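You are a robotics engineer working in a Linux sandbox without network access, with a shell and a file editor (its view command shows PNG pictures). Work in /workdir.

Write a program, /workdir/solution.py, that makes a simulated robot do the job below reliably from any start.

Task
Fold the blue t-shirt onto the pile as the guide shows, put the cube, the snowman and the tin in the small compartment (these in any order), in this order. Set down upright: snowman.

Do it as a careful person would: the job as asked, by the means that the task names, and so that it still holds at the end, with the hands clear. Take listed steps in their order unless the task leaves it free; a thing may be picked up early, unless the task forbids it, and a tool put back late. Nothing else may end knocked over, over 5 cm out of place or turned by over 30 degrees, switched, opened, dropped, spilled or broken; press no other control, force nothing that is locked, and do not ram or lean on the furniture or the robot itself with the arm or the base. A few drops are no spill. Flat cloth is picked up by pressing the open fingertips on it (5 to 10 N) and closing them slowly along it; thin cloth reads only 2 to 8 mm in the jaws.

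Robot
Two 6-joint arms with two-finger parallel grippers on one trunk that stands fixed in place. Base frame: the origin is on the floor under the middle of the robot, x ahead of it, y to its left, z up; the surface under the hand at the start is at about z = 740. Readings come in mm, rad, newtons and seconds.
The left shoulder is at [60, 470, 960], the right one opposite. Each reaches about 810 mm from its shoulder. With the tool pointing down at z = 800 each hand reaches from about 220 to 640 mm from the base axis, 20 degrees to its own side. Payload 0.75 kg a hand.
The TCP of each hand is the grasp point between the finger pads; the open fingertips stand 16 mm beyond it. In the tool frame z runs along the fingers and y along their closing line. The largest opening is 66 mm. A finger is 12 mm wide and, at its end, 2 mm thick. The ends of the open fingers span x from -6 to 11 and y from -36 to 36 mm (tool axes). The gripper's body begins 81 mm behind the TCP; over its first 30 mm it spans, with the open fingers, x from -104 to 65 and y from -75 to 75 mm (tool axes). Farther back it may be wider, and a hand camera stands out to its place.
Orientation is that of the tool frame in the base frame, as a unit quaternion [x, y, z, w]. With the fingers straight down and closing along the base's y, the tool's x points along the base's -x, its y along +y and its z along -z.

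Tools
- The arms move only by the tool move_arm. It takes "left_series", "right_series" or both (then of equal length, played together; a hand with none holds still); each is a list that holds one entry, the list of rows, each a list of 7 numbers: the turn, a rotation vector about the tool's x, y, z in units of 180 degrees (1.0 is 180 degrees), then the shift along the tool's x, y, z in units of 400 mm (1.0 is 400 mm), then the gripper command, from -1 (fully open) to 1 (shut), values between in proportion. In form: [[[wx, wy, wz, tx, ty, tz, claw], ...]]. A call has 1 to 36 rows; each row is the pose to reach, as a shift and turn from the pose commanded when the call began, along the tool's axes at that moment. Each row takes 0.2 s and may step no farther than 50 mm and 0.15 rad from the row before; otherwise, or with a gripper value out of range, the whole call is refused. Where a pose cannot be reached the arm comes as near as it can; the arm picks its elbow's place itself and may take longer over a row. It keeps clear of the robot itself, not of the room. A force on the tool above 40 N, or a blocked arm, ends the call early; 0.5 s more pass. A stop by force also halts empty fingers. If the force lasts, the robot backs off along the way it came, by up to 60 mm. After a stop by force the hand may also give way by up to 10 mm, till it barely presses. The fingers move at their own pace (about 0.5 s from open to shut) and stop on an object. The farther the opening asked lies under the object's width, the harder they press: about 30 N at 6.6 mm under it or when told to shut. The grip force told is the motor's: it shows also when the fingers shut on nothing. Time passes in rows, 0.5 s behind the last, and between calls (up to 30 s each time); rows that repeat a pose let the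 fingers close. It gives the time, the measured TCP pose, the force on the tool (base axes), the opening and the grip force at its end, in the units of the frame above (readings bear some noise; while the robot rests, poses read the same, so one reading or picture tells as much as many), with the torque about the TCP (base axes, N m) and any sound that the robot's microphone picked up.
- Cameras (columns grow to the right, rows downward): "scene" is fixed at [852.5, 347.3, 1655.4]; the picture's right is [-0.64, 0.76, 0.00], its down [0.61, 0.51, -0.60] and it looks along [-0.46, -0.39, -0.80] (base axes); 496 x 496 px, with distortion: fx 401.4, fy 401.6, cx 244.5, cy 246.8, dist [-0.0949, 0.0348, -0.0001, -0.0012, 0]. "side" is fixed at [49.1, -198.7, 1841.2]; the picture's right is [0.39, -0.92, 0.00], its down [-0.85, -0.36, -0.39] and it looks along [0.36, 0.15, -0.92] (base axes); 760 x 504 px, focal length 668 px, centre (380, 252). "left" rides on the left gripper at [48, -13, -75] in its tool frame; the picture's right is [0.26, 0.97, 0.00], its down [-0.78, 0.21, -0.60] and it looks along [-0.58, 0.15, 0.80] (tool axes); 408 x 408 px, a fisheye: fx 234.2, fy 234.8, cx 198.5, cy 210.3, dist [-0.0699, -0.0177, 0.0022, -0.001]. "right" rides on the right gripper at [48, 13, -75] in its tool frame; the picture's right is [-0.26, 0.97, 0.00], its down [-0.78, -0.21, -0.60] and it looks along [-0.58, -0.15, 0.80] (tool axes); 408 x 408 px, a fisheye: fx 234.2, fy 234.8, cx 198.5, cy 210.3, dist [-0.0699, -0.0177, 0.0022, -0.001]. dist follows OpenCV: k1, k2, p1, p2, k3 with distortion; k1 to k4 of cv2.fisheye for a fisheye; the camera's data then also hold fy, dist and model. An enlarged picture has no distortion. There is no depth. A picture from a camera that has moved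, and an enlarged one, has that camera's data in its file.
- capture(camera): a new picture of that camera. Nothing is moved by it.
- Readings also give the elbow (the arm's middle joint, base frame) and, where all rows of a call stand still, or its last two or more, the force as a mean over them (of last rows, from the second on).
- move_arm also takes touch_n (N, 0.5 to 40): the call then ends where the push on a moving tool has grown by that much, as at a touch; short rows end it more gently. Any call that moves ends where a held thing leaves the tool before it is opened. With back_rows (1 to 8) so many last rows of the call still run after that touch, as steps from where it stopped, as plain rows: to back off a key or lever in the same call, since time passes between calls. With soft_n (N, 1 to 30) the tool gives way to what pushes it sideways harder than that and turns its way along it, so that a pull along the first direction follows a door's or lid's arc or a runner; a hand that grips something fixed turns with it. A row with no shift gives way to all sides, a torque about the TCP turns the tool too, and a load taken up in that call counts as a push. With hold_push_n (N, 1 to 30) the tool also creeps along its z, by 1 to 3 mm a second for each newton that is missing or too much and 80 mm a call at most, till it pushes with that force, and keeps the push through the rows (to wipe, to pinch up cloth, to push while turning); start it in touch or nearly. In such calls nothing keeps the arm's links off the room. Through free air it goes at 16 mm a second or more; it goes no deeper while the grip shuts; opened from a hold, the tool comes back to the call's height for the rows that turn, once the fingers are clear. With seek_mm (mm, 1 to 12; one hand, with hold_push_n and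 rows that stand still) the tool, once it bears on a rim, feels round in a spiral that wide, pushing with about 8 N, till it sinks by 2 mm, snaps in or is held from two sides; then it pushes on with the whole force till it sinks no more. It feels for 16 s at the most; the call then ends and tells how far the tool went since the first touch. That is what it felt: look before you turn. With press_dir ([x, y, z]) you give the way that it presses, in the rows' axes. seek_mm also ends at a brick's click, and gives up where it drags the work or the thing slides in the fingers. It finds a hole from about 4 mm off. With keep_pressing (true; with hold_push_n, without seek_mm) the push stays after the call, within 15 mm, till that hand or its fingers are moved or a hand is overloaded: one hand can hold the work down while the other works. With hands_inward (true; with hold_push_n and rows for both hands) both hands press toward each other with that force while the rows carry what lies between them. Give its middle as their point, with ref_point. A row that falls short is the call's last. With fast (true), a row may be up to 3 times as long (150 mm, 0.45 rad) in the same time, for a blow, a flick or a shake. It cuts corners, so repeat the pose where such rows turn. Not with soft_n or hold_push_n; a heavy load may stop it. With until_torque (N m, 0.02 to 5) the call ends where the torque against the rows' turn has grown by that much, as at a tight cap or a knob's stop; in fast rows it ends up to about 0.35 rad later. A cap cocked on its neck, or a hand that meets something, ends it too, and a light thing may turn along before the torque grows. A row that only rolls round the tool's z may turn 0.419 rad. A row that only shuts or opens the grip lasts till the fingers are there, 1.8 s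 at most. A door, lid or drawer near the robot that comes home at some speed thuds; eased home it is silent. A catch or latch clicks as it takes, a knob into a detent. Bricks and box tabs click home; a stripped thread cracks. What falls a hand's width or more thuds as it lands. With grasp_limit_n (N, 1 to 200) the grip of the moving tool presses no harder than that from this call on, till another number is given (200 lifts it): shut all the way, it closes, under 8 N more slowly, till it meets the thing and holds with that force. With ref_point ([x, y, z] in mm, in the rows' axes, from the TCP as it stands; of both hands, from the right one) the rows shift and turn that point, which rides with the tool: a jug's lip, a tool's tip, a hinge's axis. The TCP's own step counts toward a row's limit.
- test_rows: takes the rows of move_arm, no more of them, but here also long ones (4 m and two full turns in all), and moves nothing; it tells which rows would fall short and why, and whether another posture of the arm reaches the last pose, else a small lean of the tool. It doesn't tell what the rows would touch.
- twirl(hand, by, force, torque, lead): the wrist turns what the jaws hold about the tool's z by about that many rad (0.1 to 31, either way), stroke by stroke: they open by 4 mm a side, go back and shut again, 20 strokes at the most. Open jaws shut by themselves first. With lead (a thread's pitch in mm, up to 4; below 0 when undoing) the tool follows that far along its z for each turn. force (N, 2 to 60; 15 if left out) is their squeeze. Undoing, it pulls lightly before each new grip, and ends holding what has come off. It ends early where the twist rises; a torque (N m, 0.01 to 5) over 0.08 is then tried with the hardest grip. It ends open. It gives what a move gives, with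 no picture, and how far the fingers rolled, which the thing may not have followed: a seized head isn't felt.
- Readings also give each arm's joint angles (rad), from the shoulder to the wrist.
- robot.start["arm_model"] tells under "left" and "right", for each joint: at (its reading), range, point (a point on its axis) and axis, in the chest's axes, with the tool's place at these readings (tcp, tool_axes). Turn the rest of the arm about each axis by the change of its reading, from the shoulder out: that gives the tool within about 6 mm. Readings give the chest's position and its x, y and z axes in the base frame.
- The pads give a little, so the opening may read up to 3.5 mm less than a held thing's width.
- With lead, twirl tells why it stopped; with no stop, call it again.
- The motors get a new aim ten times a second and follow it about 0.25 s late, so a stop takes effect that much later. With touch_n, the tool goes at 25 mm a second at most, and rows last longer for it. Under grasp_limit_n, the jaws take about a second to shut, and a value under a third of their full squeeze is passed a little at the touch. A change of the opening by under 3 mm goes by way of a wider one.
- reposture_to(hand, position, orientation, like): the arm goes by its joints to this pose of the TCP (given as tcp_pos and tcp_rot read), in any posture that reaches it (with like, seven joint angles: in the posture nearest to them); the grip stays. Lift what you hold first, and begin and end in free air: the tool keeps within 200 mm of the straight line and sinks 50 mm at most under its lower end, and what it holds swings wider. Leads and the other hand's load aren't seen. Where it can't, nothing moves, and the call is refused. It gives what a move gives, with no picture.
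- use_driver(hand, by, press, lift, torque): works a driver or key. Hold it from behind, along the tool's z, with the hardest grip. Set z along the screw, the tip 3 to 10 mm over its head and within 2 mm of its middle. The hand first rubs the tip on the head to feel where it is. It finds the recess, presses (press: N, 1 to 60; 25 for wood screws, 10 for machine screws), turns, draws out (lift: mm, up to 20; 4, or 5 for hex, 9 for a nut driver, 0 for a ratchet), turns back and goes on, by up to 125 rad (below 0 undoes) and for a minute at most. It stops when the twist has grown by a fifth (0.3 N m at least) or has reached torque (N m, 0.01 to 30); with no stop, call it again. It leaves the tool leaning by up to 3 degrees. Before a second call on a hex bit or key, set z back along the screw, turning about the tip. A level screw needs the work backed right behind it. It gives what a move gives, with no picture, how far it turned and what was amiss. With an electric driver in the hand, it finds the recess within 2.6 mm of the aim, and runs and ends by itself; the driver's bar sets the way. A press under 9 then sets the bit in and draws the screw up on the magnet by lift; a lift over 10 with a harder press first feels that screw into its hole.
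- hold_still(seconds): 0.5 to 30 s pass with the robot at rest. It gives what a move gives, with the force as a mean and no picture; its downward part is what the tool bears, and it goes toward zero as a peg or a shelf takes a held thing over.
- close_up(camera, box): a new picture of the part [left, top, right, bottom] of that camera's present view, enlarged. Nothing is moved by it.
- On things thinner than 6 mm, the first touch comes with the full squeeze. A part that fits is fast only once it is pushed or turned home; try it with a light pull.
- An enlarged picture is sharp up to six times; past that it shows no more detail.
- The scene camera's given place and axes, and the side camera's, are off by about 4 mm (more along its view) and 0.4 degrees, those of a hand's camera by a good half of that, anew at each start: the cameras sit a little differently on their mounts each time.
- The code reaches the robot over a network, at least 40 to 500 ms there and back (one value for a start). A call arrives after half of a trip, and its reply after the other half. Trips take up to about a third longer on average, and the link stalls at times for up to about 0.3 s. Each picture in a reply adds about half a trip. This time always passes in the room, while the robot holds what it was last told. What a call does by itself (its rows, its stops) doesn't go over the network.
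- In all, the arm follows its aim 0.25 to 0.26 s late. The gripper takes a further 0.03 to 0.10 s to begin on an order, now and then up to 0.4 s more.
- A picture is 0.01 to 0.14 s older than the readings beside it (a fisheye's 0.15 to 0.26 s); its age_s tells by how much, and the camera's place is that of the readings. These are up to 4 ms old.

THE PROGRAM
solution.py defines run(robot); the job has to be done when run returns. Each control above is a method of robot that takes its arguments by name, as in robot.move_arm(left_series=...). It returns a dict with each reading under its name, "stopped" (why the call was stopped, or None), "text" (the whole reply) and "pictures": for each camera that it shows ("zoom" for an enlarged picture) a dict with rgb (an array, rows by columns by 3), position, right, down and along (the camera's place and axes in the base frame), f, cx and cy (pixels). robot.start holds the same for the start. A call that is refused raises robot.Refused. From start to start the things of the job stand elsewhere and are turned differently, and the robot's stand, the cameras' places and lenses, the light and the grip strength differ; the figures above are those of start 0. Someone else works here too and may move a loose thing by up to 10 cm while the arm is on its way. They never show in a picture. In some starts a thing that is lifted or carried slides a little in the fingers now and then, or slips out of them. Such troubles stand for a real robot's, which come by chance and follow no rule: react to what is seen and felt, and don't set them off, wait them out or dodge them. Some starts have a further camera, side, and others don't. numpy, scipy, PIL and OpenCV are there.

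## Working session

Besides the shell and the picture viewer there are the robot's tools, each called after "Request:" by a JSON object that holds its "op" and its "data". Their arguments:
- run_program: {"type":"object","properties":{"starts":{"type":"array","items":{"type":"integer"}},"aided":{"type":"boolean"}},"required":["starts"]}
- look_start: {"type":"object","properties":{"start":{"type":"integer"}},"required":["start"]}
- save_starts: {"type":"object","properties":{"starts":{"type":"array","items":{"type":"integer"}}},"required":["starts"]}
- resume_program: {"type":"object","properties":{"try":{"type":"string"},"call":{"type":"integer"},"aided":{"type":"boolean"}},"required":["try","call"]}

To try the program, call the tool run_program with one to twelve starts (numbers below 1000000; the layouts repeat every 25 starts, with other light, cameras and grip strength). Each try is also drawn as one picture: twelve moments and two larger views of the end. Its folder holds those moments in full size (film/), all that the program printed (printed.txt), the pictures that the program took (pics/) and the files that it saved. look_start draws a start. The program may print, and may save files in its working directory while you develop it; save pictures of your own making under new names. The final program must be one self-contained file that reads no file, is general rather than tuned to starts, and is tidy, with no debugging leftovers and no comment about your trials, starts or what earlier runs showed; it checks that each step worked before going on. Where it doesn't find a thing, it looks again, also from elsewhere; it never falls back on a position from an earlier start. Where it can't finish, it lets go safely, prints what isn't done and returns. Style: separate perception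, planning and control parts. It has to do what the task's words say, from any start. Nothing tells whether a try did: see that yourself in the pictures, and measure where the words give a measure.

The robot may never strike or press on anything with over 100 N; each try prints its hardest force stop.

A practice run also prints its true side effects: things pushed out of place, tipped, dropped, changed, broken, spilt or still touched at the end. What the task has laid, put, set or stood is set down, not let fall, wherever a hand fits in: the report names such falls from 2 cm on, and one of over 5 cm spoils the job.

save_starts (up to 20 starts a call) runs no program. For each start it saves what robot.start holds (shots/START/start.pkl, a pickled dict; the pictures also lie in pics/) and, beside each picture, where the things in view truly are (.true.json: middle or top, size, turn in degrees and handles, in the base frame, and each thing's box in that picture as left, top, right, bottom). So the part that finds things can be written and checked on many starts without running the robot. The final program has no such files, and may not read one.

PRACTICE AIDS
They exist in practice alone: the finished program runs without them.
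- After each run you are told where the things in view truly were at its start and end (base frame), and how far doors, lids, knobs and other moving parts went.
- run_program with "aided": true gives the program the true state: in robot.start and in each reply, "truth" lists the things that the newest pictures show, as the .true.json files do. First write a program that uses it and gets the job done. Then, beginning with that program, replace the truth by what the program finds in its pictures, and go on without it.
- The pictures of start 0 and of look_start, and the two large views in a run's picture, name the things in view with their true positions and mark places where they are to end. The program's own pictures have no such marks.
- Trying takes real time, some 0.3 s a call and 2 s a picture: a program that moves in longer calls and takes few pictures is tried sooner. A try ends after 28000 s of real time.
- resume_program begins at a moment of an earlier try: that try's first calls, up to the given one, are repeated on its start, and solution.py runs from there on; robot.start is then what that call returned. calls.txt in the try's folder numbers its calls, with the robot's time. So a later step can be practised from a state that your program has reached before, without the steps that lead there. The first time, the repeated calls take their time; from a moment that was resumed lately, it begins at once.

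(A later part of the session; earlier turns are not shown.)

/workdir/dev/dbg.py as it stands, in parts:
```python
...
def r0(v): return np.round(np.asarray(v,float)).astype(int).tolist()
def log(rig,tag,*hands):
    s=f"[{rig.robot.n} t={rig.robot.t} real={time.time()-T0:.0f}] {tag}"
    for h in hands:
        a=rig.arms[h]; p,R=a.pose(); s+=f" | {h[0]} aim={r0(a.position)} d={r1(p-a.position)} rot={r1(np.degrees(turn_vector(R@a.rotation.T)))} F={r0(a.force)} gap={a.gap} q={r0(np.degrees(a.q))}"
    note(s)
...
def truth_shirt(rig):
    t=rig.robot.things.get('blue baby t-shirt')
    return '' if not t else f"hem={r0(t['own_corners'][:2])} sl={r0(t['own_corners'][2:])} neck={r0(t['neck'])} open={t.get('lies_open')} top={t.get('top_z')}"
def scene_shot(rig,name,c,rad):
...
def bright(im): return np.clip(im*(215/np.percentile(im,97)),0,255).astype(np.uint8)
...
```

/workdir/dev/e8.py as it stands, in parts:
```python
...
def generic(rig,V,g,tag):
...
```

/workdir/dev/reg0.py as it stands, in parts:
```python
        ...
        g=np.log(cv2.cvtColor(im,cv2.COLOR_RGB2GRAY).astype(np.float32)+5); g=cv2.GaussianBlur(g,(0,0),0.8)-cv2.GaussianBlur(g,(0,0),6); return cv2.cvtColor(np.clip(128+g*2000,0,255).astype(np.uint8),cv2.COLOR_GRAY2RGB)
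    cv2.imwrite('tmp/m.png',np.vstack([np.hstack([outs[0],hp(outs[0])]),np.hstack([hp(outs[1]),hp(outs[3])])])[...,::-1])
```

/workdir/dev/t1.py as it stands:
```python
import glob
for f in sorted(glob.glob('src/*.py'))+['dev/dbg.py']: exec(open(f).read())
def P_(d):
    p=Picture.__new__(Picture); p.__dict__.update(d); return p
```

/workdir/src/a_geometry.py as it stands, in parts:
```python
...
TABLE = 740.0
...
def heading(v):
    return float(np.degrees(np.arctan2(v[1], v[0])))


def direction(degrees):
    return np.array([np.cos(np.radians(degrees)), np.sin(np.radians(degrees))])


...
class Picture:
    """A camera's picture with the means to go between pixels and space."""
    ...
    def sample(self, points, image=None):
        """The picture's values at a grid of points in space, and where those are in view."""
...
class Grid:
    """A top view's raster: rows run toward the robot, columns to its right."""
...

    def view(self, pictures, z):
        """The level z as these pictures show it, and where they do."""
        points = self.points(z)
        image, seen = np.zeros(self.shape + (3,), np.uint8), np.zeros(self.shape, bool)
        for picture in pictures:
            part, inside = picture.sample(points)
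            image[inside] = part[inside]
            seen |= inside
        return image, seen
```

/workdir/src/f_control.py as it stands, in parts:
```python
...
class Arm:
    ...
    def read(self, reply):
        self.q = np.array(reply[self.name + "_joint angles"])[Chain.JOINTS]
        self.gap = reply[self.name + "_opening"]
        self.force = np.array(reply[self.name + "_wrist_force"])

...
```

Request:
{"op": "run_program", "data": {"starts": [3,20,22,24,28,45,47,49,53,70,72,74], "aided": true}}

```text
start 3: the program ran to its end; ended at 63 s after 44 calls; force stops 0; side effects: none; picture: runs/011_start3/film.png
truly, at the start (base frame, mm): blue baby t-shirt middle [404.0, -33.0, 760.0], its own corners (two of the hem, then the upper outer ends) [[361.0, -9.0, 741.0], [392.0, -15.0, 742.0], [343.0, 1.0, 743.0], [432.0, -88.0, 741.0]], the middle of its top edge [414.0, 36.0, 742.0], 28% lying open; cube middle [403.0, 265.0, 758.0], turned 93.0 degrees; small compartment top [555.0, -360.0, 744.0], turned -85.0 degrees; snowman middle [402.0, 355.0, 771.0], turned 91.0 degrees; tin middle [314.0, 231.0, 752.0], turned 147.0 degrees; folded teal baby t-shirt middle [393.0, -378.0, 774.0], turned -84.0 degrees; folded red baby t-shirt middle [403.0, -371.0, 754.0], turned -87.0 degrees; brown gift hamper middle [441.0, -369.0, 752.0], turned -85.0 degrees; folding guide middle [758.0, -106.0, 873.0], turned -98.0 degrees
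truly, at the end (base frame, mm): blue baby t-shirt middle [469.0, 17.0, 744.0], its own corners (two of the hem, then the upper outer ends) [[313.0, -131.0, 751.0], [285.0, 120.0, 746.0], [510.0, 222.0, 741.0], [584.0, -169.0, 747.0]], the middle of its top edge [608.0, 44.0, 742.0], 94% lying open; cube middle [403.0, 265.0, 758.0], turned 93.0 degrees; small compartment top [555.0, -360.0, 744.0], turned -85.0 degrees; snowman middle [402.0, 355.0, 771.0], turned 91.0 degrees; tin middle [314.0, 231.0, 752.0], turned 147.0 degrees

start 20: the program ran to its end; ended at 70 s after 42 calls; force stops 0; side effects: none; picture: runs/011_start20/film.png
truly, at the start (base frame, mm): blue baby t-shirt middle [393.0, -76.0, 760.0], its own corners (two of the hem, then the upper outer ends) [[347.0, -58.0, 741.0], [379.0, -59.0, 742.0], [329.0, -50.0, 743.0], [428.0, -127.0, 741.0]], the middle of its top edge [395.0, -6.0, 742.0], 28% lying open; cube middle [380.0, 339.0, 758.0], turned -122.0 degrees; small compartment top [647.0, -418.0, 744.0], turned -94.0 degrees; snowman middle [547.0, 331.0, 771.0], turned 51.0 degrees; tin middle [518.0, 245.0, 752.0], turned -132.0 degrees; folded teal baby t-shirt middle [484.0, -412.0, 774.0], turned -93.0 degrees; folded red baby t-shirt middle [493.0, -412.0, 754.0], turned -96.0 degrees; brown gift hamper middle [533.0, -410.0, 752.0], turned -94.0 degrees; folding guide middle [750.0, 15.0, 873.0], turned -93.0 degrees
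truly, at the end (base frame, mm): blue baby t-shirt middle [478.0, 11.0, 745.0], its own corners (two of the hem, then the upper outer ends) [[310.0, -119.0, 750.0], [309.0, 126.0, 742.0], [524.0, 196.0, 741.0], [579.0, -175.0, 745.0]], the middle of its top edge [624.0, 29.0, 742.0], 89% lying open; cube middle [380.0, 339.0, 758.0], turned -122.0 degrees; small compartment top [647.0, -418.0, 744.0], turned -94.0 degrees; snowman middle [547.0, 331.0, 771.0], turned 51.0 degrees; tin middle [518.0, 245.0, 752.0], turned -132.0 degrees

start 22: the program ran to its end; ended at 67 s after 45 calls; force stops 0; side effects: none; picture: runs/011_start22/film.png
truly, at the start (base frame, mm): blue baby t-shirt middle [345.0, -30.0, 760.0], its own corners (two of the hem, then the upper outer ends) [[296.0, -26.0, 741.0], [327.0, -18.0, 742.0], [276.0, -24.0, 743.0], [393.0, -69.0, 741.0]], the middle of its top edge [326.0, 37.0, 742.0], 28% lying open; cube middle [456.0, 418.0, 758.0], turned -3.0 degrees; small compartment top [563.0, -358.0, 744.0], turned -75.0 degrees; snowman middle [324.0, 251.0, 771.0], turned 14.0 degrees; tin middle [450.0, 270.0, 752.0], turned 132.0 degrees
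truly, at the end (base frame, mm): blue baby t-shirt middle [445.0, 9.0, 750.0], its own corners (two of the hem, then the upper outer ends) [[317.0, 15.0, 742.0], [482.0, 163.0, 742.0], [371.0, 150.0, 747.0], [519.0, -191.0, 748.0]], the middle of its top edge [495.0, -11.0, 763.0], 47% lying open; cube middle [456.0, 418.0, 758.0], turned -3.0 degrees; small compartment top [563.0, -358.0, 744.0], turned -75.0 degrees; snowman middle [324.0, 251.0, 771.0], turned 14.0 degrees; tin middle [450.0, 270.0, 752.0], turned 132.0 degrees

start 24: the program ran to its end; ended at 64 s after 43 calls; force stops 0; side effects: none; picture: runs/011_start24/film.png
truly, at the start (base frame, mm): blue baby t-shirt middle [503.0, -9.0, 760.0], its own corners (two of the hem, then the upper outer ends) [[460.0, 15.0, 741.0], [491.0, 9.0, 742.0], [443.0, 25.0, 743.0], [530.0, -65.0, 741.0]], the middle of its top edge [514.0, 60.0, 742.0], 28% lying open; cube middle [408.0, 302.0, 758.0], turned 107.0 degrees; small compartment top [558.0, -346.0, 744.0], turned -109.0 degrees; snowman middle [467.0, 260.0, 771.0], turned 90.0 degrees; tin middle [465.0, 392.0, 752.0], turned -69.0 degrees; folded teal baby t-shirt middle [402.0, -299.0, 774.0], turned -107.0 degrees; folded red baby t-shirt middle [411.0, -305.0, 754.0], turned -110.0 degrees; brown gift hamper middle [450.0, -310.0, 752.0], turned -109.0 degrees
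truly, at the end (base frame, mm): blue baby t-shirt middle [456.0, 32.0, 747.0], its own corners (two of the hem, then the upper outer ends) [[285.0, -64.0, 745.0], [309.0, 167.0, 745.0], [472.0, 188.0, 749.0], [529.0, -160.0, 748.0]], the middle of its top edge [563.0, 28.0, 742.0], 83% lying open; cube middle [408.0, 302.0, 758.0], turned 107.0 degrees; small compartment top [558.0, -346.0, 744.0], turned -109.0 degrees; snowman middle [467.0, 260.0, 771.0], turned 90.0 degrees; tin middle [465.0, 392.0, 752.0], turned -69.0 degrees; folded teal baby t-shirt middle [402.0, -299.0, 774.0], turned -107.0 degrees; folded red baby t-shirt middle [411.0, -305.0, 754.0], turned -110.0 degrees; brown gift hamper middle [450.0, -310.0, 752.0], turned -109.0 degrees

start 28: the program ran to its end; ended at 54 s after 38 calls; force stops 0; side effects: none; picture: runs/011_start28/film.png
truly, at the start (base frame, mm): blue baby t-shirt middle [404.0, -33.0, 760.0], its own corners (two of the hem, then the upper outer ends) [[361.0, -9.0, 741.0], [392.0, -15.0, 742.0], [343.0, 1.0, 743.0], [432.0, -88.0, 741.0]], the middle of its top edge [414.0, 36.0, 742.0], 28% lying open; cube middle [403.0, 265.0, 758.0], turned 93.0 degrees; small compartment top [555.0, -360.0, 744.0], turned -85.0 degrees; snowman middle [402.0, 355.0, 771.0], turned 91.0 degrees; tin middle [314.0, 231.0, 752.0], turned 147.0 degrees; folded teal baby t-shirt middle [393.0, -378.0, 774.0], turned -84.0 degrees; folded red baby t-shirt middle [403.0, -371.0, 754.0], turned -87.0 degrees; brown gift hamper middle [441.0, -369.0, 752.0], turned -85.0 degrees; folding guide middle [758.0, -106.0, 873.0], turned -98.0 degrees
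truly, at the end (base frame, mm): blue baby t-shirt middle [339.0, -8.0, 738.0], its own corners (two of the hem, then the upper outer ends) [[201.0, -115.0, 687.0], [218.0, 98.0, 661.0], [421.0, 165.0, 745.0], [444.0, -146.0, 747.0]], the middle of its top edge [494.0, 10.0, 742.0], 71% lying open; cube middle [403.0, 265.0, 758.0], turned 93.0 degrees; small compartment top [555.0, -360.0, 744.0], turned -85.0 degrees; snowman middle [402.0, 355.0, 771.0], turned 91.0 degrees; tin middle [314.0, 231.0, 752.0], turned 147.0 degrees

start 45: the program ran to its end; ended at 72 s after 38 calls; force stops 0; side effects: none; picture: runs/011_start45/film.png
truly, at the start (base frame, mm): blue baby t-shirt middle [393.0, -76.0, 760.0], its own corners (two of the hem, then the upper outer ends) [[347.0, -58.0, 741.0], [379.0, -59.0, 742.0], [329.0, -50.0, 743.0], [428.0, -127.0, 741.0]], the middle of its top edge [395.0, -6.0, 742.0], 28% lying open; cube middle [380.0, 339.0, 758.0], turned -122.0 degrees; small compartment top [647.0, -418.0, 744.0], turned -94.0 degrees; snowman middle [547.0, 331.0, 771.0], turned 51.0 degrees; tin middle [518.0, 245.0, 752.0], turned -132.0 degrees; folded teal baby t-shirt middle [484.0, -412.0, 774.0], turned -93.0 degrees; folded red baby t-shirt middle [493.0, -412.0, 754.0], turned -96.0 degrees
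truly, at the end (base frame, mm): blue baby t-shirt middle [422.0, 94.0, 753.0], its own corners (two of the hem, then the upper outer ends) [[429.0, 86.0, 749.0], [206.0, 112.0, 741.0], [484.0, 142.0, 760.0], [556.0, 45.0, 741.0]], the middle of its top edge [545.0, 76.0, 777.0], 41% lying open; cube middle [380.0, 339.0, 758.0], turned -122.0 degrees; small compartment top [647.0, -418.0, 744.0], turned -94.0 degrees; snowman middle [547.0, 331.0, 771.0], turned 51.0 degrees; tin middle [518.0, 245.0, 752.0], turned -132.0 degrees

start 47: the program ran to its end; ended at 69 s after 42 calls; force stops 0; side effects: gt tee is still touched; picture: runs/011_start47/film.png
truly, at the start (base frame, mm): blue baby t-shirt middle [345.0, -30.0, 760.0], its own corners (two of the hem, then the upper outer ends) [[296.0, -26.0, 741.0], [327.0, -18.0, 742.0], [276.0, -24.0, 743.0], [393.0, -68.0, 741.0]], the middle of its top edge [326.0, 37.0, 742.0], 28% lying open; cube middle [456.0, 418.0, 758.0], turned -3.0 degrees; small compartment top [563.0, -358.0, 744.0], turned -75.0 degrees; snowman middle [324.0, 251.0, 771.0], turned 14.0 degrees; tin middle [450.0, 270.0, 752.0], turned 132.0 degrees; folded teal baby t-shirt middle [408.0, -406.0, 774.0], turned -74.0 degrees; folded red baby t-shirt middle [415.0, -394.0, 754.0], turned -76.0 degrees; brown gift hamper middle [453.0, -388.0, 752.0], turned -75.0 degrees
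truly, at the end (base frame, mm): blue baby t-shirt middle [218.0, 14.0, 762.0], its own corners (two of the hem, then the upper outer ends) [[231.0, -103.0, 752.0], [271.0, 81.0, 742.0], [218.0, 149.0, 741.0], [319.0, -73.0, 741.0]], the middle of its top edge [184.0, 14.0, 784.0], 27% lying open; cube middle [456.0, 418.0, 758.0], turned -3.0 degrees; small compartment top [563.0, -358.0, 744.0], turned -75.0 degrees; snowman middle [324.0, 251.0, 771.0], turned 14.0 degrees; tin middle [450.0, 270.0, 752.0], turned 132.0 degrees

start 49: the program ran to its end; ended at 68 s after 38 calls; force stops 0; side effects: gt tee on the floor; picture: runs/011_start49/film.png
truly, at the start (base frame, mm): blue baby t-shirt middle [503.0, -9.0, 760.0], its own corners (two of the hem, then the upper outer ends) [[460.0, 15.0, 741.0], [491.0, 9.0, 742.0], [443.0, 25.0, 743.0], [530.0, -65.0, 741.0]], the middle of its top edge [514.0, 60.0, 742.0], 28% lying open; cube middle [408.0, 302.0, 758.0], turned 107.0 degrees; small compartment top [558.0, -346.0, 744.0], turned -109.0 degrees; snowman middle [467.0, 260.0, 771.0], turned 90.0 degrees; tin middle [465.0, 392.0, 752.0], turned -69.0 degrees; folded teal baby t-shirt middle [402.0, -299.0, 774.0], turned -107.0 degrees; folded red baby t-shirt middle [411.0, -305.0, 754.0], turned -110.0 degrees; brown gift hamper middle [450.0, -310.0, 752.0], turned -109.0 degrees
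truly, at the end (base frame, mm): blue baby t-shirt middle [237.0, 94.0, 34.0], its own corners (two of the hem, then the upper outer ends) [[270.0, -58.0, 16.0], [188.0, -28.0, 47.0], [195.0, 88.0, 47.0], [327.0, 203.0, 3.0]], the middle of its top edge [245.0, 206.0, 4.0], 40% lying open; cube middle [408.0, 302.0, 758.0], turned 107.0 degrees; small compartment top [533.0, -315.0, 744.0], turned -102.0 degrees; snowman middle [467.0, 260.0, 771.0], turned 90.0 degrees; tin middle [465.0, 392.0, 752.0], turned -69.0 degrees; folded teal baby t-shirt middle [375.0, -287.0, 774.0], turned -101.0 degrees; folded red baby t-shirt middle [383.0, -293.0, 754.0], turned -104.0 degrees; brown gift hamper middle [421.0, -291.0, 752.0], turned -102.0 degrees

start 53: the program ran to its end; ended at 113 s after 73 calls; force stops 0; side effects: none; picture: runs/011_start53/film.png
truly, at the start (base frame, mm): blue baby t-shirt middle [404.0, -33.0, 760.0], its own corners (two of the hem, then the upper outer ends) [[361.0, -9.0, 741.0], [392.0, -15.0, 742.0], [343.0, 1.0, 743.0], [432.0, -88.0, 741.0]], the middle of its top edge [414.0, 36.0, 742.0], 28% lying open; cube middle [403.0, 265.0, 758.0], turned 93.0 degrees; small compartment top [555.0, -360.0, 744.0], turned -85.0 degrees; snowman middle [402.0, 355.0, 771.0], turned 91.0 degrees; tin middle [314.0, 231.0, 752.0], turned 147.0 degrees; folded teal baby t-shirt middle [393.0, -378.0, 774.0], turned -84.0 degrees; folded red baby t-shirt middle [403.0, -371.0, 754.0], turned -87.0 degrees; brown gift hamper middle [441.0, -369.0, 752.0], turned -85.0 degrees
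truly, at the end (base frame, mm): blue baby t-shirt middle [341.0, -37.0, 745.0], its own corners (two of the hem, then the upper outer ends) [[483.0, -177.0, 744.0], [497.0, 75.0, 752.0], [259.0, 174.0, 751.0], [293.0, -209.0, 748.0]], the middle of its top edge [350.0, -17.0, 746.0], 70% lying open; cube middle [403.0, 265.0, 758.0], turned 93.0 degrees; small compartment top [555.0, -360.0, 744.0], turned -85.0 degrees; snowman middle [402.0, 355.0, 771.0], turned 91.0 degrees; tin middle [317.0, 232.0, 752.0], turned 147.0 degrees; folded teal baby t-shirt middle [393.0, -378.0, 774.0], turned -84.0 degrees

start 70: the program ran to its end; ended at 122 s after 70 calls; force stops 0; side effects: none; picture: runs/011_start70/film.png
truly, at the start (base frame, mm): blue baby t-shirt middle [393.0, -76.0, 760.0], its own corners (two of the hem, then the upper outer ends) [[347.0, -58.0, 741.0], [379.0, -59.0, 742.0], [329.0, -50.0, 743.0], [428.0, -127.0, 741.0]], the middle of its top edge [395.0, -6.0, 742.0], 28% lying open; cube middle [380.0, 339.0, 758.0], turned -122.0 degrees; small compartment top [646.0, -419.0, 744.0], turned -94.0 degrees; snowman middle [547.0, 331.0, 771.0], turned 51.0 degrees; tin middle [518.0, 245.0, 752.0], turned -132.0 degrees
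truly, at the end (base frame, mm): blue baby t-shirt middle [351.0, -24.0, 745.0], its own corners (two of the hem, then the upper outer ends) [[486.0, -171.0, 747.0], [512.0, 78.0, 751.0], [275.0, 186.0, 756.0], [312.0, -203.0, 741.0]], the middle of its top edge [361.0, 0.0, 746.0], 71% lying open; cube middle [380.0, 339.0, 758.0], turned -122.0 degrees; small compartment top [646.0, -419.0, 744.0], turned -94.0 degrees; snowman middle [547.0, 331.0, 771.0], turned 51.0 degrees; tin middle [518.0, 245.0, 752.0], turned -132.0 degrees

start 72: the program ran to its end; ended at 137 s after 73 calls; force stops 0; side effects: none; picture: runs/011_start72/film.png
truly, at the start (base frame, mm): blue baby t-shirt middle [345.0, -30.0, 760.0], its own corners (two of the hem, then the upper outer ends) [[296.0, -26.0, 741.0], [327.0, -18.0, 742.0], [276.0, -24.0, 743.0], [393.0, -69.0, 741.0]], the middle of its top edge [326.0, 37.0, 742.0], 28% lying open; cube middle [456.0, 418.0, 758.0], turned -3.0 degrees; small compartment top [563.0, -358.0, 744.0], turned -75.0 degrees; snowman middle [324.0, 251.0, 771.0], turned 14.0 degrees; tin middle [450.0, 270.0, 752.0], turned 132.0 degrees; folded teal baby t-shirt middle [408.0, -406.0, 774.0], turned -74.0 degrees; folded red baby t-shirt middle [415.0, -394.0, 754.0], turned -76.0 degrees; brown gift hamper middle [453.0, -388.0, 752.0], turned -75.0 degrees
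truly, at the end (base frame, mm): blue baby t-shirt middle [273.0, -62.0, 750.0], its own corners (two of the hem, then the upper outer ends) [[330.0, -207.0, 748.0], [435.0, -17.0, 751.0], [245.0, 160.0, 753.0], [245.0, -235.0, 746.0]], the middle of its top edge [287.0, -51.0, 751.0], 54% lying open; cube middle [456.0, 418.0, 758.0], turned -3.0 degrees; small compartment top [563.0, -358.0, 744.0], turned -75.0 degrees; snowman middle [324.0, 251.0, 771.0], turned 14.0 degrees; tin middle [450.0, 270.0, 752.0], turned 132.0 degrees

start 74: the program ran to its end; ended at 118 s after 69 calls; force stops 0; side effects: gt pile tipped; gt pile was pushed out of place; gt pile was pushed out of place; gt box was pushed out of place; picture: runs/011_start74/film.png
truly, at the start (base frame, mm): blue baby t-shirt middle [503.0, -9.0, 760.0], its own corners (two of the hem, then the upper outer ends) [[460.0, 15.0, 741.0], [491.0, 9.0, 742.0], [443.0, 25.0, 743.0], [530.0, -65.0, 741.0]], the middle of its top edge [514.0, 60.0, 742.0], 28% lying open; cube middle [408.0, 302.0, 758.0], turned 107.0 degrees; small compartment top [558.0, -346.0, 744.0], turned -109.0 degrees; snowman middle [467.0, 260.0, 771.0], turned 90.0 degrees; tin middle [465.0, 392.0, 752.0], turned -69.0 degrees; folded teal baby t-shirt middle [402.0, -299.0, 774.0], turned -107.0 degrees; folded red baby t-shirt middle [411.0, -305.0, 754.0], turned -110.0 degrees; brown gift hamper middle [450.0, -310.0, 752.0], turned -109.0 degrees
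truly, at the end (base frame, mm): blue baby t-shirt middle [308.0, 27.0, 755.0], its own corners (two of the hem, then the upper outer ends) [[420.0, 37.0, 779.0], [286.0, 215.0, 751.0], [317.0, 197.0, 742.0], [277.0, -194.0, 754.0]], the middle of its top edge [225.0, 4.0, 732.0], 48% lying open; cube middle [408.0, 302.0, 758.0], turned 107.0 degrees; small compartment top [479.0, -411.0, 744.0], turned -121.0 degrees; snowman middle [467.0, 260.0, 771.0], turned 90.0 degrees; tin middle [465.0, 392.0, 752.0], turned -69.0 degrees; folded red baby t-shirt middle [426.0, 52.0, 761.0], turned 72.0 degrees; folded teal baby t-shirt middle [422.0, -94.0, 750.0], turned -121.0 degrees
```

```bash
cd /workdir; cat > dev/sheet.py <<'E'
import sys,cv2,numpy as np,os
# usage: sheet.py run cell starts(,) names(,)  -> tmp/m.png ; double views are cut to their right half
run,cell=sys.argv[1],int(sys.argv[2]); rows=[]
for s in sys.argv[3].split(','):
    row=[]
    for n in sys.argv[4].split(','):
        f=f'runs/{run}_start{s}/{n}.jpg'; im=cv2.imread(f) if os.path.exists(f) else np.zeros((9,9,3),np.uint8)
        if im.shape[1]==2*im.shape[0]: im=im[:,im.shape[0]:]
        k=cell/max(im.shape[:2]); im=cv2.resize(im,None,fx=k,fy=k,interpolation=cv2.INTER_AREA if k<1 else cv2.INTER_CUBIC); c=np.zeros((cell,cell,3),np.uint8); c[:im.shape[0],:im.shape[1]]=im[:cell,:cell]
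        for col,w in (((0,0,0),3),((0,255,255),1)): cv2.putText(c,f'{s}:{n}',(4,14),0,0.45,col,w)
        row.append(c)
    rows.append(np.hstack(row))
per=int(sys.argv[5]) if len(sys.argv)>5 else 1
while len(rows)%per: rows.append(rows[0]*0)
cv2.imwrite(sys.argv[6] if len(sys.argv)>6 else 'tmp/m.png',np.vstack([np.hstack(rows[i:i+per]) for i in range(0,len(rows),per)]))
E
python3 dev/sheet.py 011 270 3,20,22,24,28,45,47,49 top1,e_hang_scene,top2 2; python3 dev/sheet.py 011 270 53,70,72,74 g0_far,g0_hang_scene,top1,g1_far,g1_hang_scene,top2 1 tmp/m2.png; for s in 3 22 45 47 49 53 74; do echo == $s; grep -v "^grip\|top[012]\|hang hem\|up hem" runs/011_start$s/log.txt | sed 's/ rot=\[[^]]*\]//g; s/ q=\[[^]]*\]//g; s/hem=.*top=[0-9.]*//' | cut -c1-200; done
```

```text
== 3
edge 251.0
HALT stopped in row 9 (left hand): the held thing left the tool; the commanded pose is now the measured one
[17 t=18.3 real=74] halted | l aim=[369, 13, 747] d=[0.0, 0.0, 0.0] F=[0, 0, 2] gap=5.5 | r aim=[449, -136, 744] d=[0.0, 0.0, 0.0] F=[-1, 0, 1] gap=7.8
[18 t=19.6 real=89] pinched | r aim=[448, -130, 745] d=[2.8, -6.6, -0.6] F=[7, 4, 2] gap=2.2 | l aim=[370, 11, 745] d=[-0.4, 0.5, 1.1] F=[-3, 3, 10] gap=2.2
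[29 t=44.3 real=259] pinched | l aim=[369, 148, 742] d=[-1.5, 0.6, -0.3] F=[0, 1, 10] gap=4.8 | r aim=[359, -127, 742] d=[-1.2, -1.3, 1.1] F=[-2, -2, 12] gap=4.8
span 275 lag 2.2 2.2 3.0
span 287 lag 3.8 2.2 3.0
span 299 lag 2.9 2.2 3.0
span 311 lag 5.3 2.2 3.0
span 323 lag 8.8 2.2 3.0
[37 t=55.5 real=342] laid | l aim=[586, 154, 750] d=[-4.9, -1.7, -3.4] F=[-9, 3, 2] gap=2.2 | r aim=[586, -154, 750] d=[-3.0, 0.9, -4.0] F=[-8, -4, 2] gap=3.0
== 22
edge 191.0
[16 t=21.2 real=100] pinched | r aim=[416, -107, 745] d=[0.6, -5.1, -2.3] F=[0, -2, 7] gap=1.9 | l aim=[288, -9, 745] d=[-2.6, -0.5, 2.0] F=[-1, 1, 9] gap=2.9
HALT left hand out of reach, approached as far as the arm can: row 11 (row 11: the arm would meet the robot's body; short by 11.0 mm and 0.0 rad)
[19 t=28.3 real=175] halted | l aim=[268, 168, 760] d=[0.0, 0.0, 0.0] F=[2, -2, 2] gap=2.7 | r aim=[266, -169, 755] d=[0.0, 0.0, 0.0] F=[3, 1, 4] gap=1.8
HALT stopped in row 8 (right hand): the held thing left the tool; the commanded pose is now the measured one
[29 t=47.3 real=277] halted | l aim=[419, 133, 741] d=[0.0, 0.0, 0.0] F=[1, 0, 2] gap=5.5 | r aim=[317, -112, 742] d=[0.0, 0.0, 0.0] F=[-1, -1, 2] gap=5.5
[30 t=48.6 real=289] pinched | l aim=[419, 132, 742] d=[-0.5, 1.0, -0.9] F=[-4, 4, 4] gap=1.6 | r aim=[316, -109, 742] d=[0.0, 0.2, -0.1] F=[-2, -4, 9] gap=3.1
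span 262 lag -0.8 1.6 3.1
span 274 lag 0.9 1.6 3.1
span 286 lag 1.2 1.6 3.1
span 298 lag 0.9 1.6 3.1
span 310 lag 0.2 1.6 3.1
[38 t=59.5 real=383] laid | l aim=[526, 152, 750] d=[-0.6, -0.7, 1.3] F=[-7, 5, 2] gap=1.6 | r aim=[526, -152, 750] d=[-1.4, 0.7, 0.3] F=[-9, -4, 2] gap=3.1
== 45
edge 238.0
[16 t=25.0 real=149] pinched | r aim=[434, -160, 745] d=[-1.9, -5.9, -3.5] F=[0, -2, 8] gap=1.7 | l aim=[340, -28, 745] d=[4.3, 1.7, 3.5] F=[0, -1, 10] gap=5.6
[27 t=54.5 real=330] pinched | l aim=[492, 105, 742] d=[-0.8, 0.5, 0.1] F=[-5, 4, 9] gap=5.6 | r aim=[479, -133, 743] d=[-1.4, -4.6, -4.2] F=[-1, -2, 7] gap=0.0
[31 t=63.9 real=395] laid | l aim=[223, 111, 775] d=[1.7, 1.9, -0.6] F=[1, 0, 2] gap=2.3 | r aim=[223, -111, 775] d=[-1.4, -2.1, -1.2] F=[1, 0, 2] gap=0.0
== 47
edge 191.0
HALT stopped in row 6 (right hand): the held thing left the tool; the commanded pose is now the measured one
[17 t=19.7 real=58] halted | l aim=[291, -27, 754] d=[0.0, 0.0, 0.0] F=[-1, 0, 2] gap=24.0 | r aim=[415, -121, 747] d=[0.0, 0.0, 0.0] F=[-2, -1, 0] gap=32.2
[18 t=21.1 real=76] pinched | r aim=[417, -122, 745] d=[0.6, -0.1, 1.5] F=[0, 0, 15] gap=3.6 | l aim=[288, -25, 745] d=[4.4, -2.2, 8.2] F=[2, 0, 13] gap=6.7
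HALT stopped in row 8 (left hand): the held thing left the tool; the commanded pose is now the measured one
[21 t=28.2 real=150] halted | l aim=[384, 171, 823] d=[0.0, 0.0, 0.0] F=[-1, 0, 0] gap=0.0 | r aim=[384, -172, 825] d=[0.0, 0.0, 0.0] F=[-2, -1, -1] gap=2.4
[30 t=48.3 real=273] pinched | l aim=[399, 118, 742] d=[1.2, -0.7, 4.1] F=[0, -1, 12] gap=7.0 | r aim=[443, -69, 742] d=[2.6, 2.7, 5.2] F=[1, 0, 12] gap=3.6
HALT left hand out of reach, approached as far as the arm can: row 15 (row 15: the arm would meet the robot's body; short by 26.0 mm and 0.0 rad)
[35 t=59.0 real=373] halted | l aim=[202, 105, 806] d=[0.0, 0.0, 0.0] F=[1, -2, 2] gap=4.3 | r aim=[200, -106, 804] d=[0.0, 0.0, 0.0] F=[2, 1, 4] gap=3.4
[35 t=59.0 real=373] laid | l aim=[202, 105, 806] d=[0.0, 0.0, 0.0] F=[1, -2, 2] gap=4.3 | r aim=[200, -106, 804] d=[0.0, 0.0, 0.0] F=[2, 1, 4] gap=3.4
== 49
edge 247.0
[16 t=22.5 real=119] pinched | r aim=[544, -123, 745] d=[3.7, -6.2, 3.5] F=[-5, -5, 13] gap=7.3 | l aim=[469, 20, 745] d=[3.3, -1.8, 6.2] F=[-2, 3, 9] gap=7.1
[27 t=51.9 real=332] pinched | l aim=[431, 112, 742] d=[0.6, -3.2, 5.1] F=[-2, 1, 12] gap=5.9 | r aim=[489, -71, 743] d=[1.6, 1.2, 5.7] F=[-4, -3, 12] gap=5.7
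[31 t=60.8 real=406] laid | l aim=[232, 109, 775] d=[-2.6, -3.4, 1.6] F=[1, -4, 2] gap=2.9 | r aim=[232, -109, 775] d=[-1.7, 5.0, 2.8] F=[1, 5, 2] gap=2.9
== 53
edge 230.0
[17 t=21.5 real=92] pinched | r aim=[425, -123, 742] d=[1.8, -2.1, -0.8] F=[0, -1, 8] gap=2.3
[19 t=29.9 real=164] dragged  | r aim=[400, -230, 950] d=[0.1, -0.1, 0.4] F=[5, 4, 0] gap=2.3
[24 t=38.9 real=215] pinched | l aim=[387, -19, 743] d=[-4.2, 0.4, -1.4] F=[-2, 1, 6] gap=3.1
span 286 lag 0.1 3.1 2.3
span 298 lag 3.6 3.1 2.3
span 310 lag 3.8 3.1 2.3
span 322 lag 4.7 3.1 2.3
span 334 lag 4.5 3.1 2.3
span 346 lag 5.1 3.1 2.3
span 358 lag 6.5 3.1 2.3
span 370 lag 6.2 3.1 2.3
span 382 lag 7.6 3.1 2.3
span 394 lag 11.0 3.1 2.3
[47 t=71.7 real=412] pinched | r aim=[281, -190, 742] d=[1.4, -0.5, 1.3] F=[1, -1, 11] gap=3.1
[49 t=80.8 real=484] dragged  | r aim=[400, -230, 950] d=[-0.4, 0.1, 1.0] F=[5, 3, 0] gap=2.7
[54 t=89.8 real=533] pinched | l aim=[312, -18, 742] d=[0.8, 3.2, -1.8] F=[1, -2, 9] gap=2.3
span 300 lag 0.5 2.3 2.7
span 312 lag 3.2 2.3 2.7
span 324 lag 2.9 2.3 2.7
span 336 lag 3.2 2.3 2.7
span 348 lag 3.1 2.3 2.7
span 360 lag 4.0 2.3 2.7
span 372 lag 3.5 2.3 2.7
span 384 lag 6.4 2.3 2.7
span 396 lag 10.9 2.3 2.7
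== 74
edge 229.0
[17 t=20.7 real=40] pinched | r aim=[523, -111, 743] d=[2.9, -3.4, 0.6] F=[-4, -5, 8] gap=2.4
[19 t=28.6 real=113] dragged  | r aim=[399, -230, 950] d=[-0.6, 1.6, 0.6] F=[5, 5, 0] gap=2.4
[24 t=39.1 real=178] pinched | l aim=[407, -8, 743] d=[-2.3, -1.8, 1.1] F=[2, -3, 11] gap=3.6
span 294 lag 2.2 3.2 2.4
span 306 lag 3.6 3.2 2.4
span 318 lag 4.1 3.2 2.4
span 330 lag 2.9 3.2 2.4
span 342 lag 3.6 3.2 2.4
span 354 lag 4.4 3.2 2.4
span 366 lag 6.5 3.2 2.4
span 378 lag 5.3 3.2 2.4
span 390 lag 7.8 3.2 2.4
span 402 lag 11.6 3.2 2.4
[47 t=80.7 real=419] pinched | r aim=[301, -190, 742] d=[6.1, 0.2, 4.1] F=[1, 0, 12] gap=7.2
[49 t=89.5 real=505] dragged  | r aim=[399, -230, 950] d=[-2.5, 2.1, -1.2] F=[6, 5, -2] gap=5.2
[54 t=100.1 real=596] pinched | l aim=[414, 87, 742] d=[2.6, -6.1, 21.6] F=[-4, 2, 31] gap=5.2
span 369 lag 6.0 2.0 5.2
span 381 lag 4.5 2.0 5.2
span 393 lag 6.6 2.0 5.2
span 405 lag 7.4 2.0 5.2
span 417 lag 9.1 2.0 5.2
```

View /workdir/tmp/m.png

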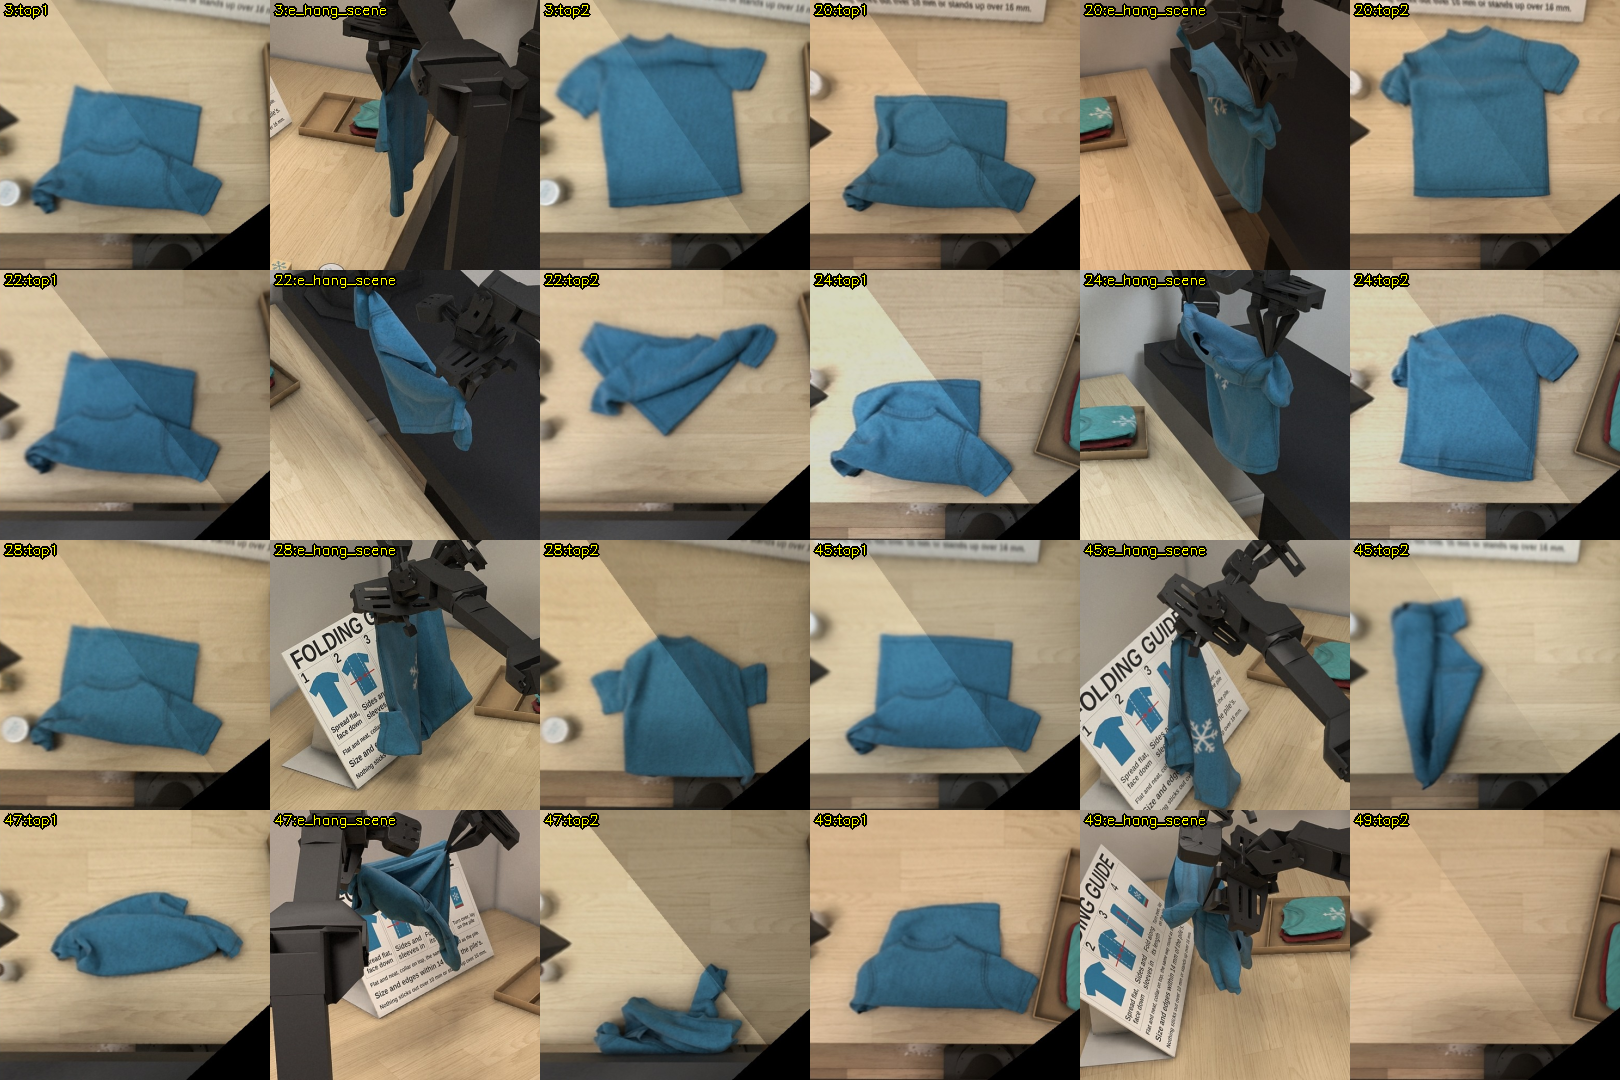

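View /workdir/tmp/m2.png

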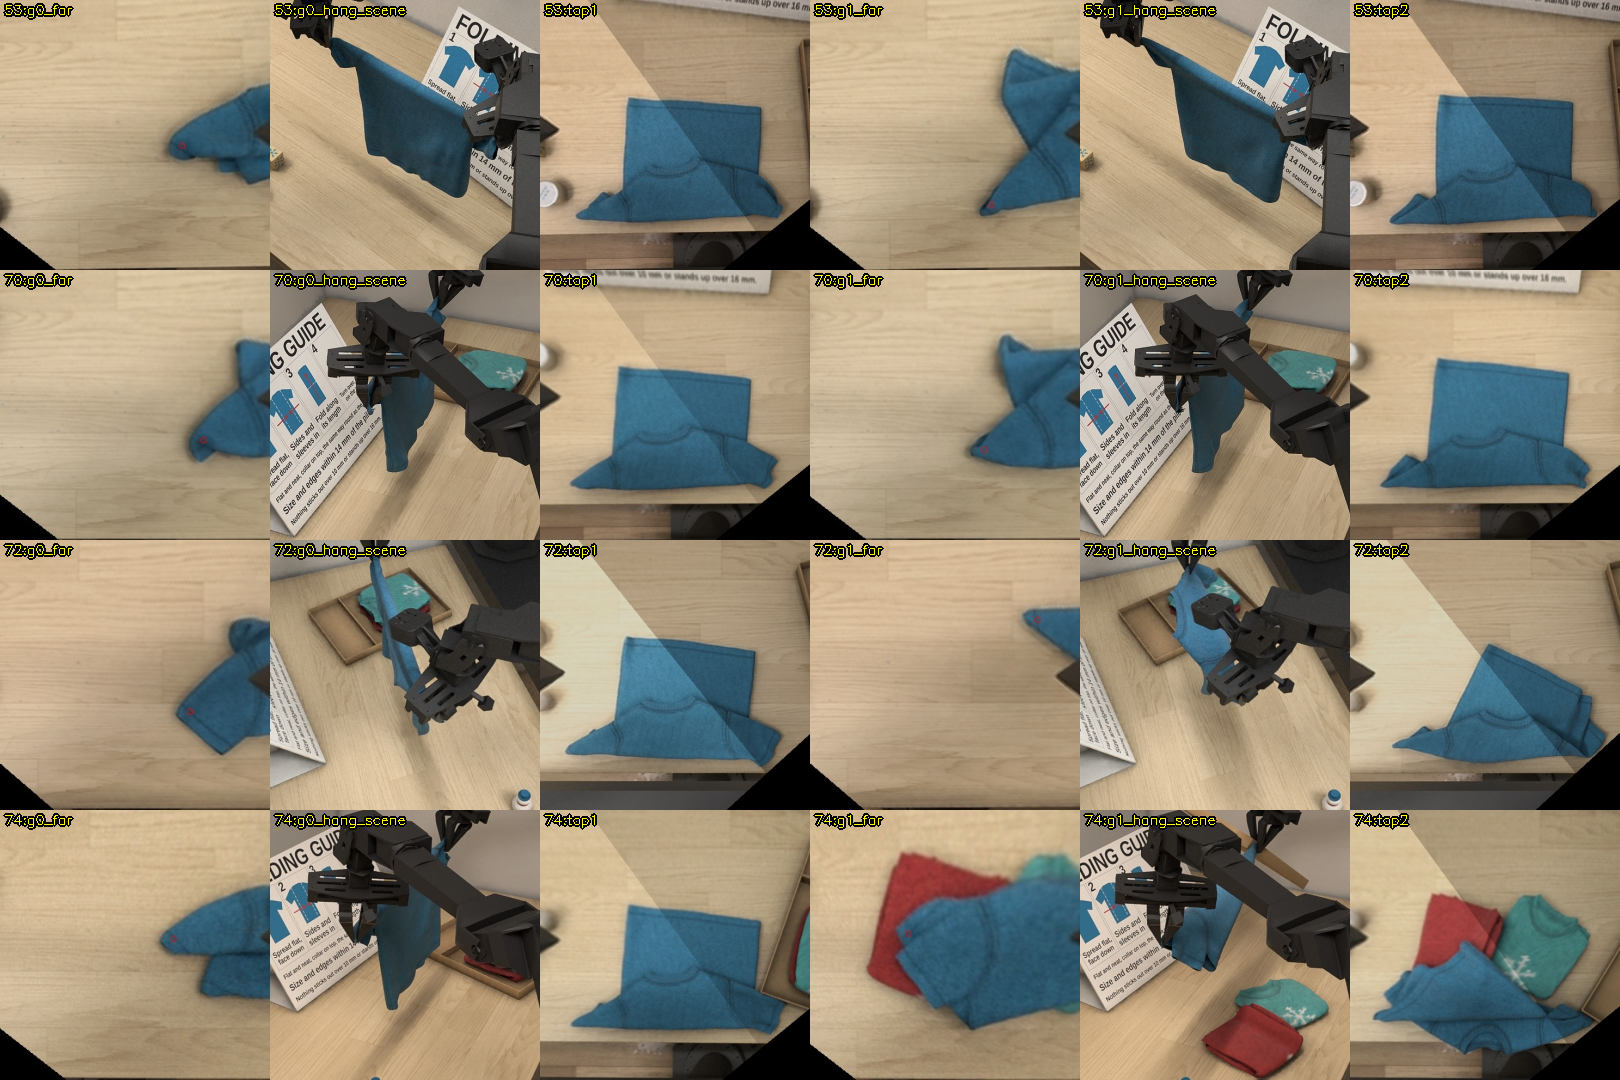

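```bash
cd /workdir
cat > dev/v2.py <<'E'
exec(open('dev/t1.py').read())
d=pickle.load(open('runs/011_start3/top2.pkl','rb')); V=[[P_(p) for p in v] for v in d['V']]
t=d['things']['blue baby t-shirt']; c=np.array(t['own_corners'])[:,:2]; h=(c[0]+c[1])/2; a=heading(np.array(t['neck'][:2])-h)
u,v=np.meshgrid(np.arange(380,-30,-0.5),np.arange(240,-240,-0.5),indexing='ij')
P=np.dstack([h+u[...,None]*direction(a)+v[...,None]*direction(a+90),np.full(u.shape,743.)]); out=[]
for view in V:
    im=np.zeros(u.shape+(3,),np.uint8)
    for p in view:
        s,k=p.sample(P); im[k]=s[k]
    im=bright(im)
    for x in range(0,381,50): cv2.line(im,(0,(380-x)*2),(959,(380-x)*2),(255,255,0),1); cv2.putText(im,str(x),(0,(380-x)*2),0,0.5,(255,0,0),1)
    for y in range(-200,201,50): cv2.line(im,((240-y)*2,0),((240-y)*2,819),(255,255,0),1); cv2.putText(im,str(y),((240-y)*2,12),0,0.5,(255,0,0),1)
    out.append(im)
cv2.imwrite('tmp/m.png',np.hstack([out[0][:,:480],out[1][:,480:]])[...,::-1])
import json
for n in range(25):
    T_={}
    for f in glob.glob(f'shots/{n}/pics/*.true.json'):
        j=json.load(open(f)); j=j if isinstance(j,list) else j.get('things',j)
        for t in j: T_[t['name']]=t
    s=pickle.load(open(f'shots/{n}/start.pkl','rb')); g=Grid((150,340),(-200,200)); es=[]
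    for cam in ('left','right'):
        im=g.view([Picture(s['pictures'][cam])],TABLE)[0].astype(float); p=np.percentile(np.log(im[...,0]+5),80,axis=1); dd=p[:-4]-p[4:]; dd[p[4:]<2]=0; es.append(g.corner[0]-(dd.argmax()+2))
    H=T_['brown gift hamper']; c=np.array(H['centre'][:2]); a=H['yaw']+90
    G_=T_.get('folding guide'); gs=''
    if G_: gc=np.array(G_['centre'][:2]); ga=G_['yaw']+90; gs=r0([gc-96*direction(ga)+k*210*direction(ga+90) for k in (1,-1)])
    print(n,'edge',es,'hamper a',a,'left corners',r0([c+k*160*direction(a)+110*direction(a+90) for k in (-1,1)]),'guide',gs)
E
python3 dev/v2.py
```

```text
0 edge [np.float64(180.0), np.float64(200.0)] hamper a -18.0 left corners [[338, -223], [642, -322]] guide [[574, 200], [676, -208]]
1 edge [np.float64(246.0), np.float64(232.0)] hamper a -26.0 left corners [[403, -228], [691, -368]] guide Traceback (most recent call last):
  File "/workdir/dev/v2.py", line 24, in <module>
    H=T_['brown gift hamper']; c=np.array(H['centre'][:2]); a=H['yaw']+90
      ~~^^^^^^^^^^^^^^^^^^^^^
KeyError: 'brown gift hamper'
```

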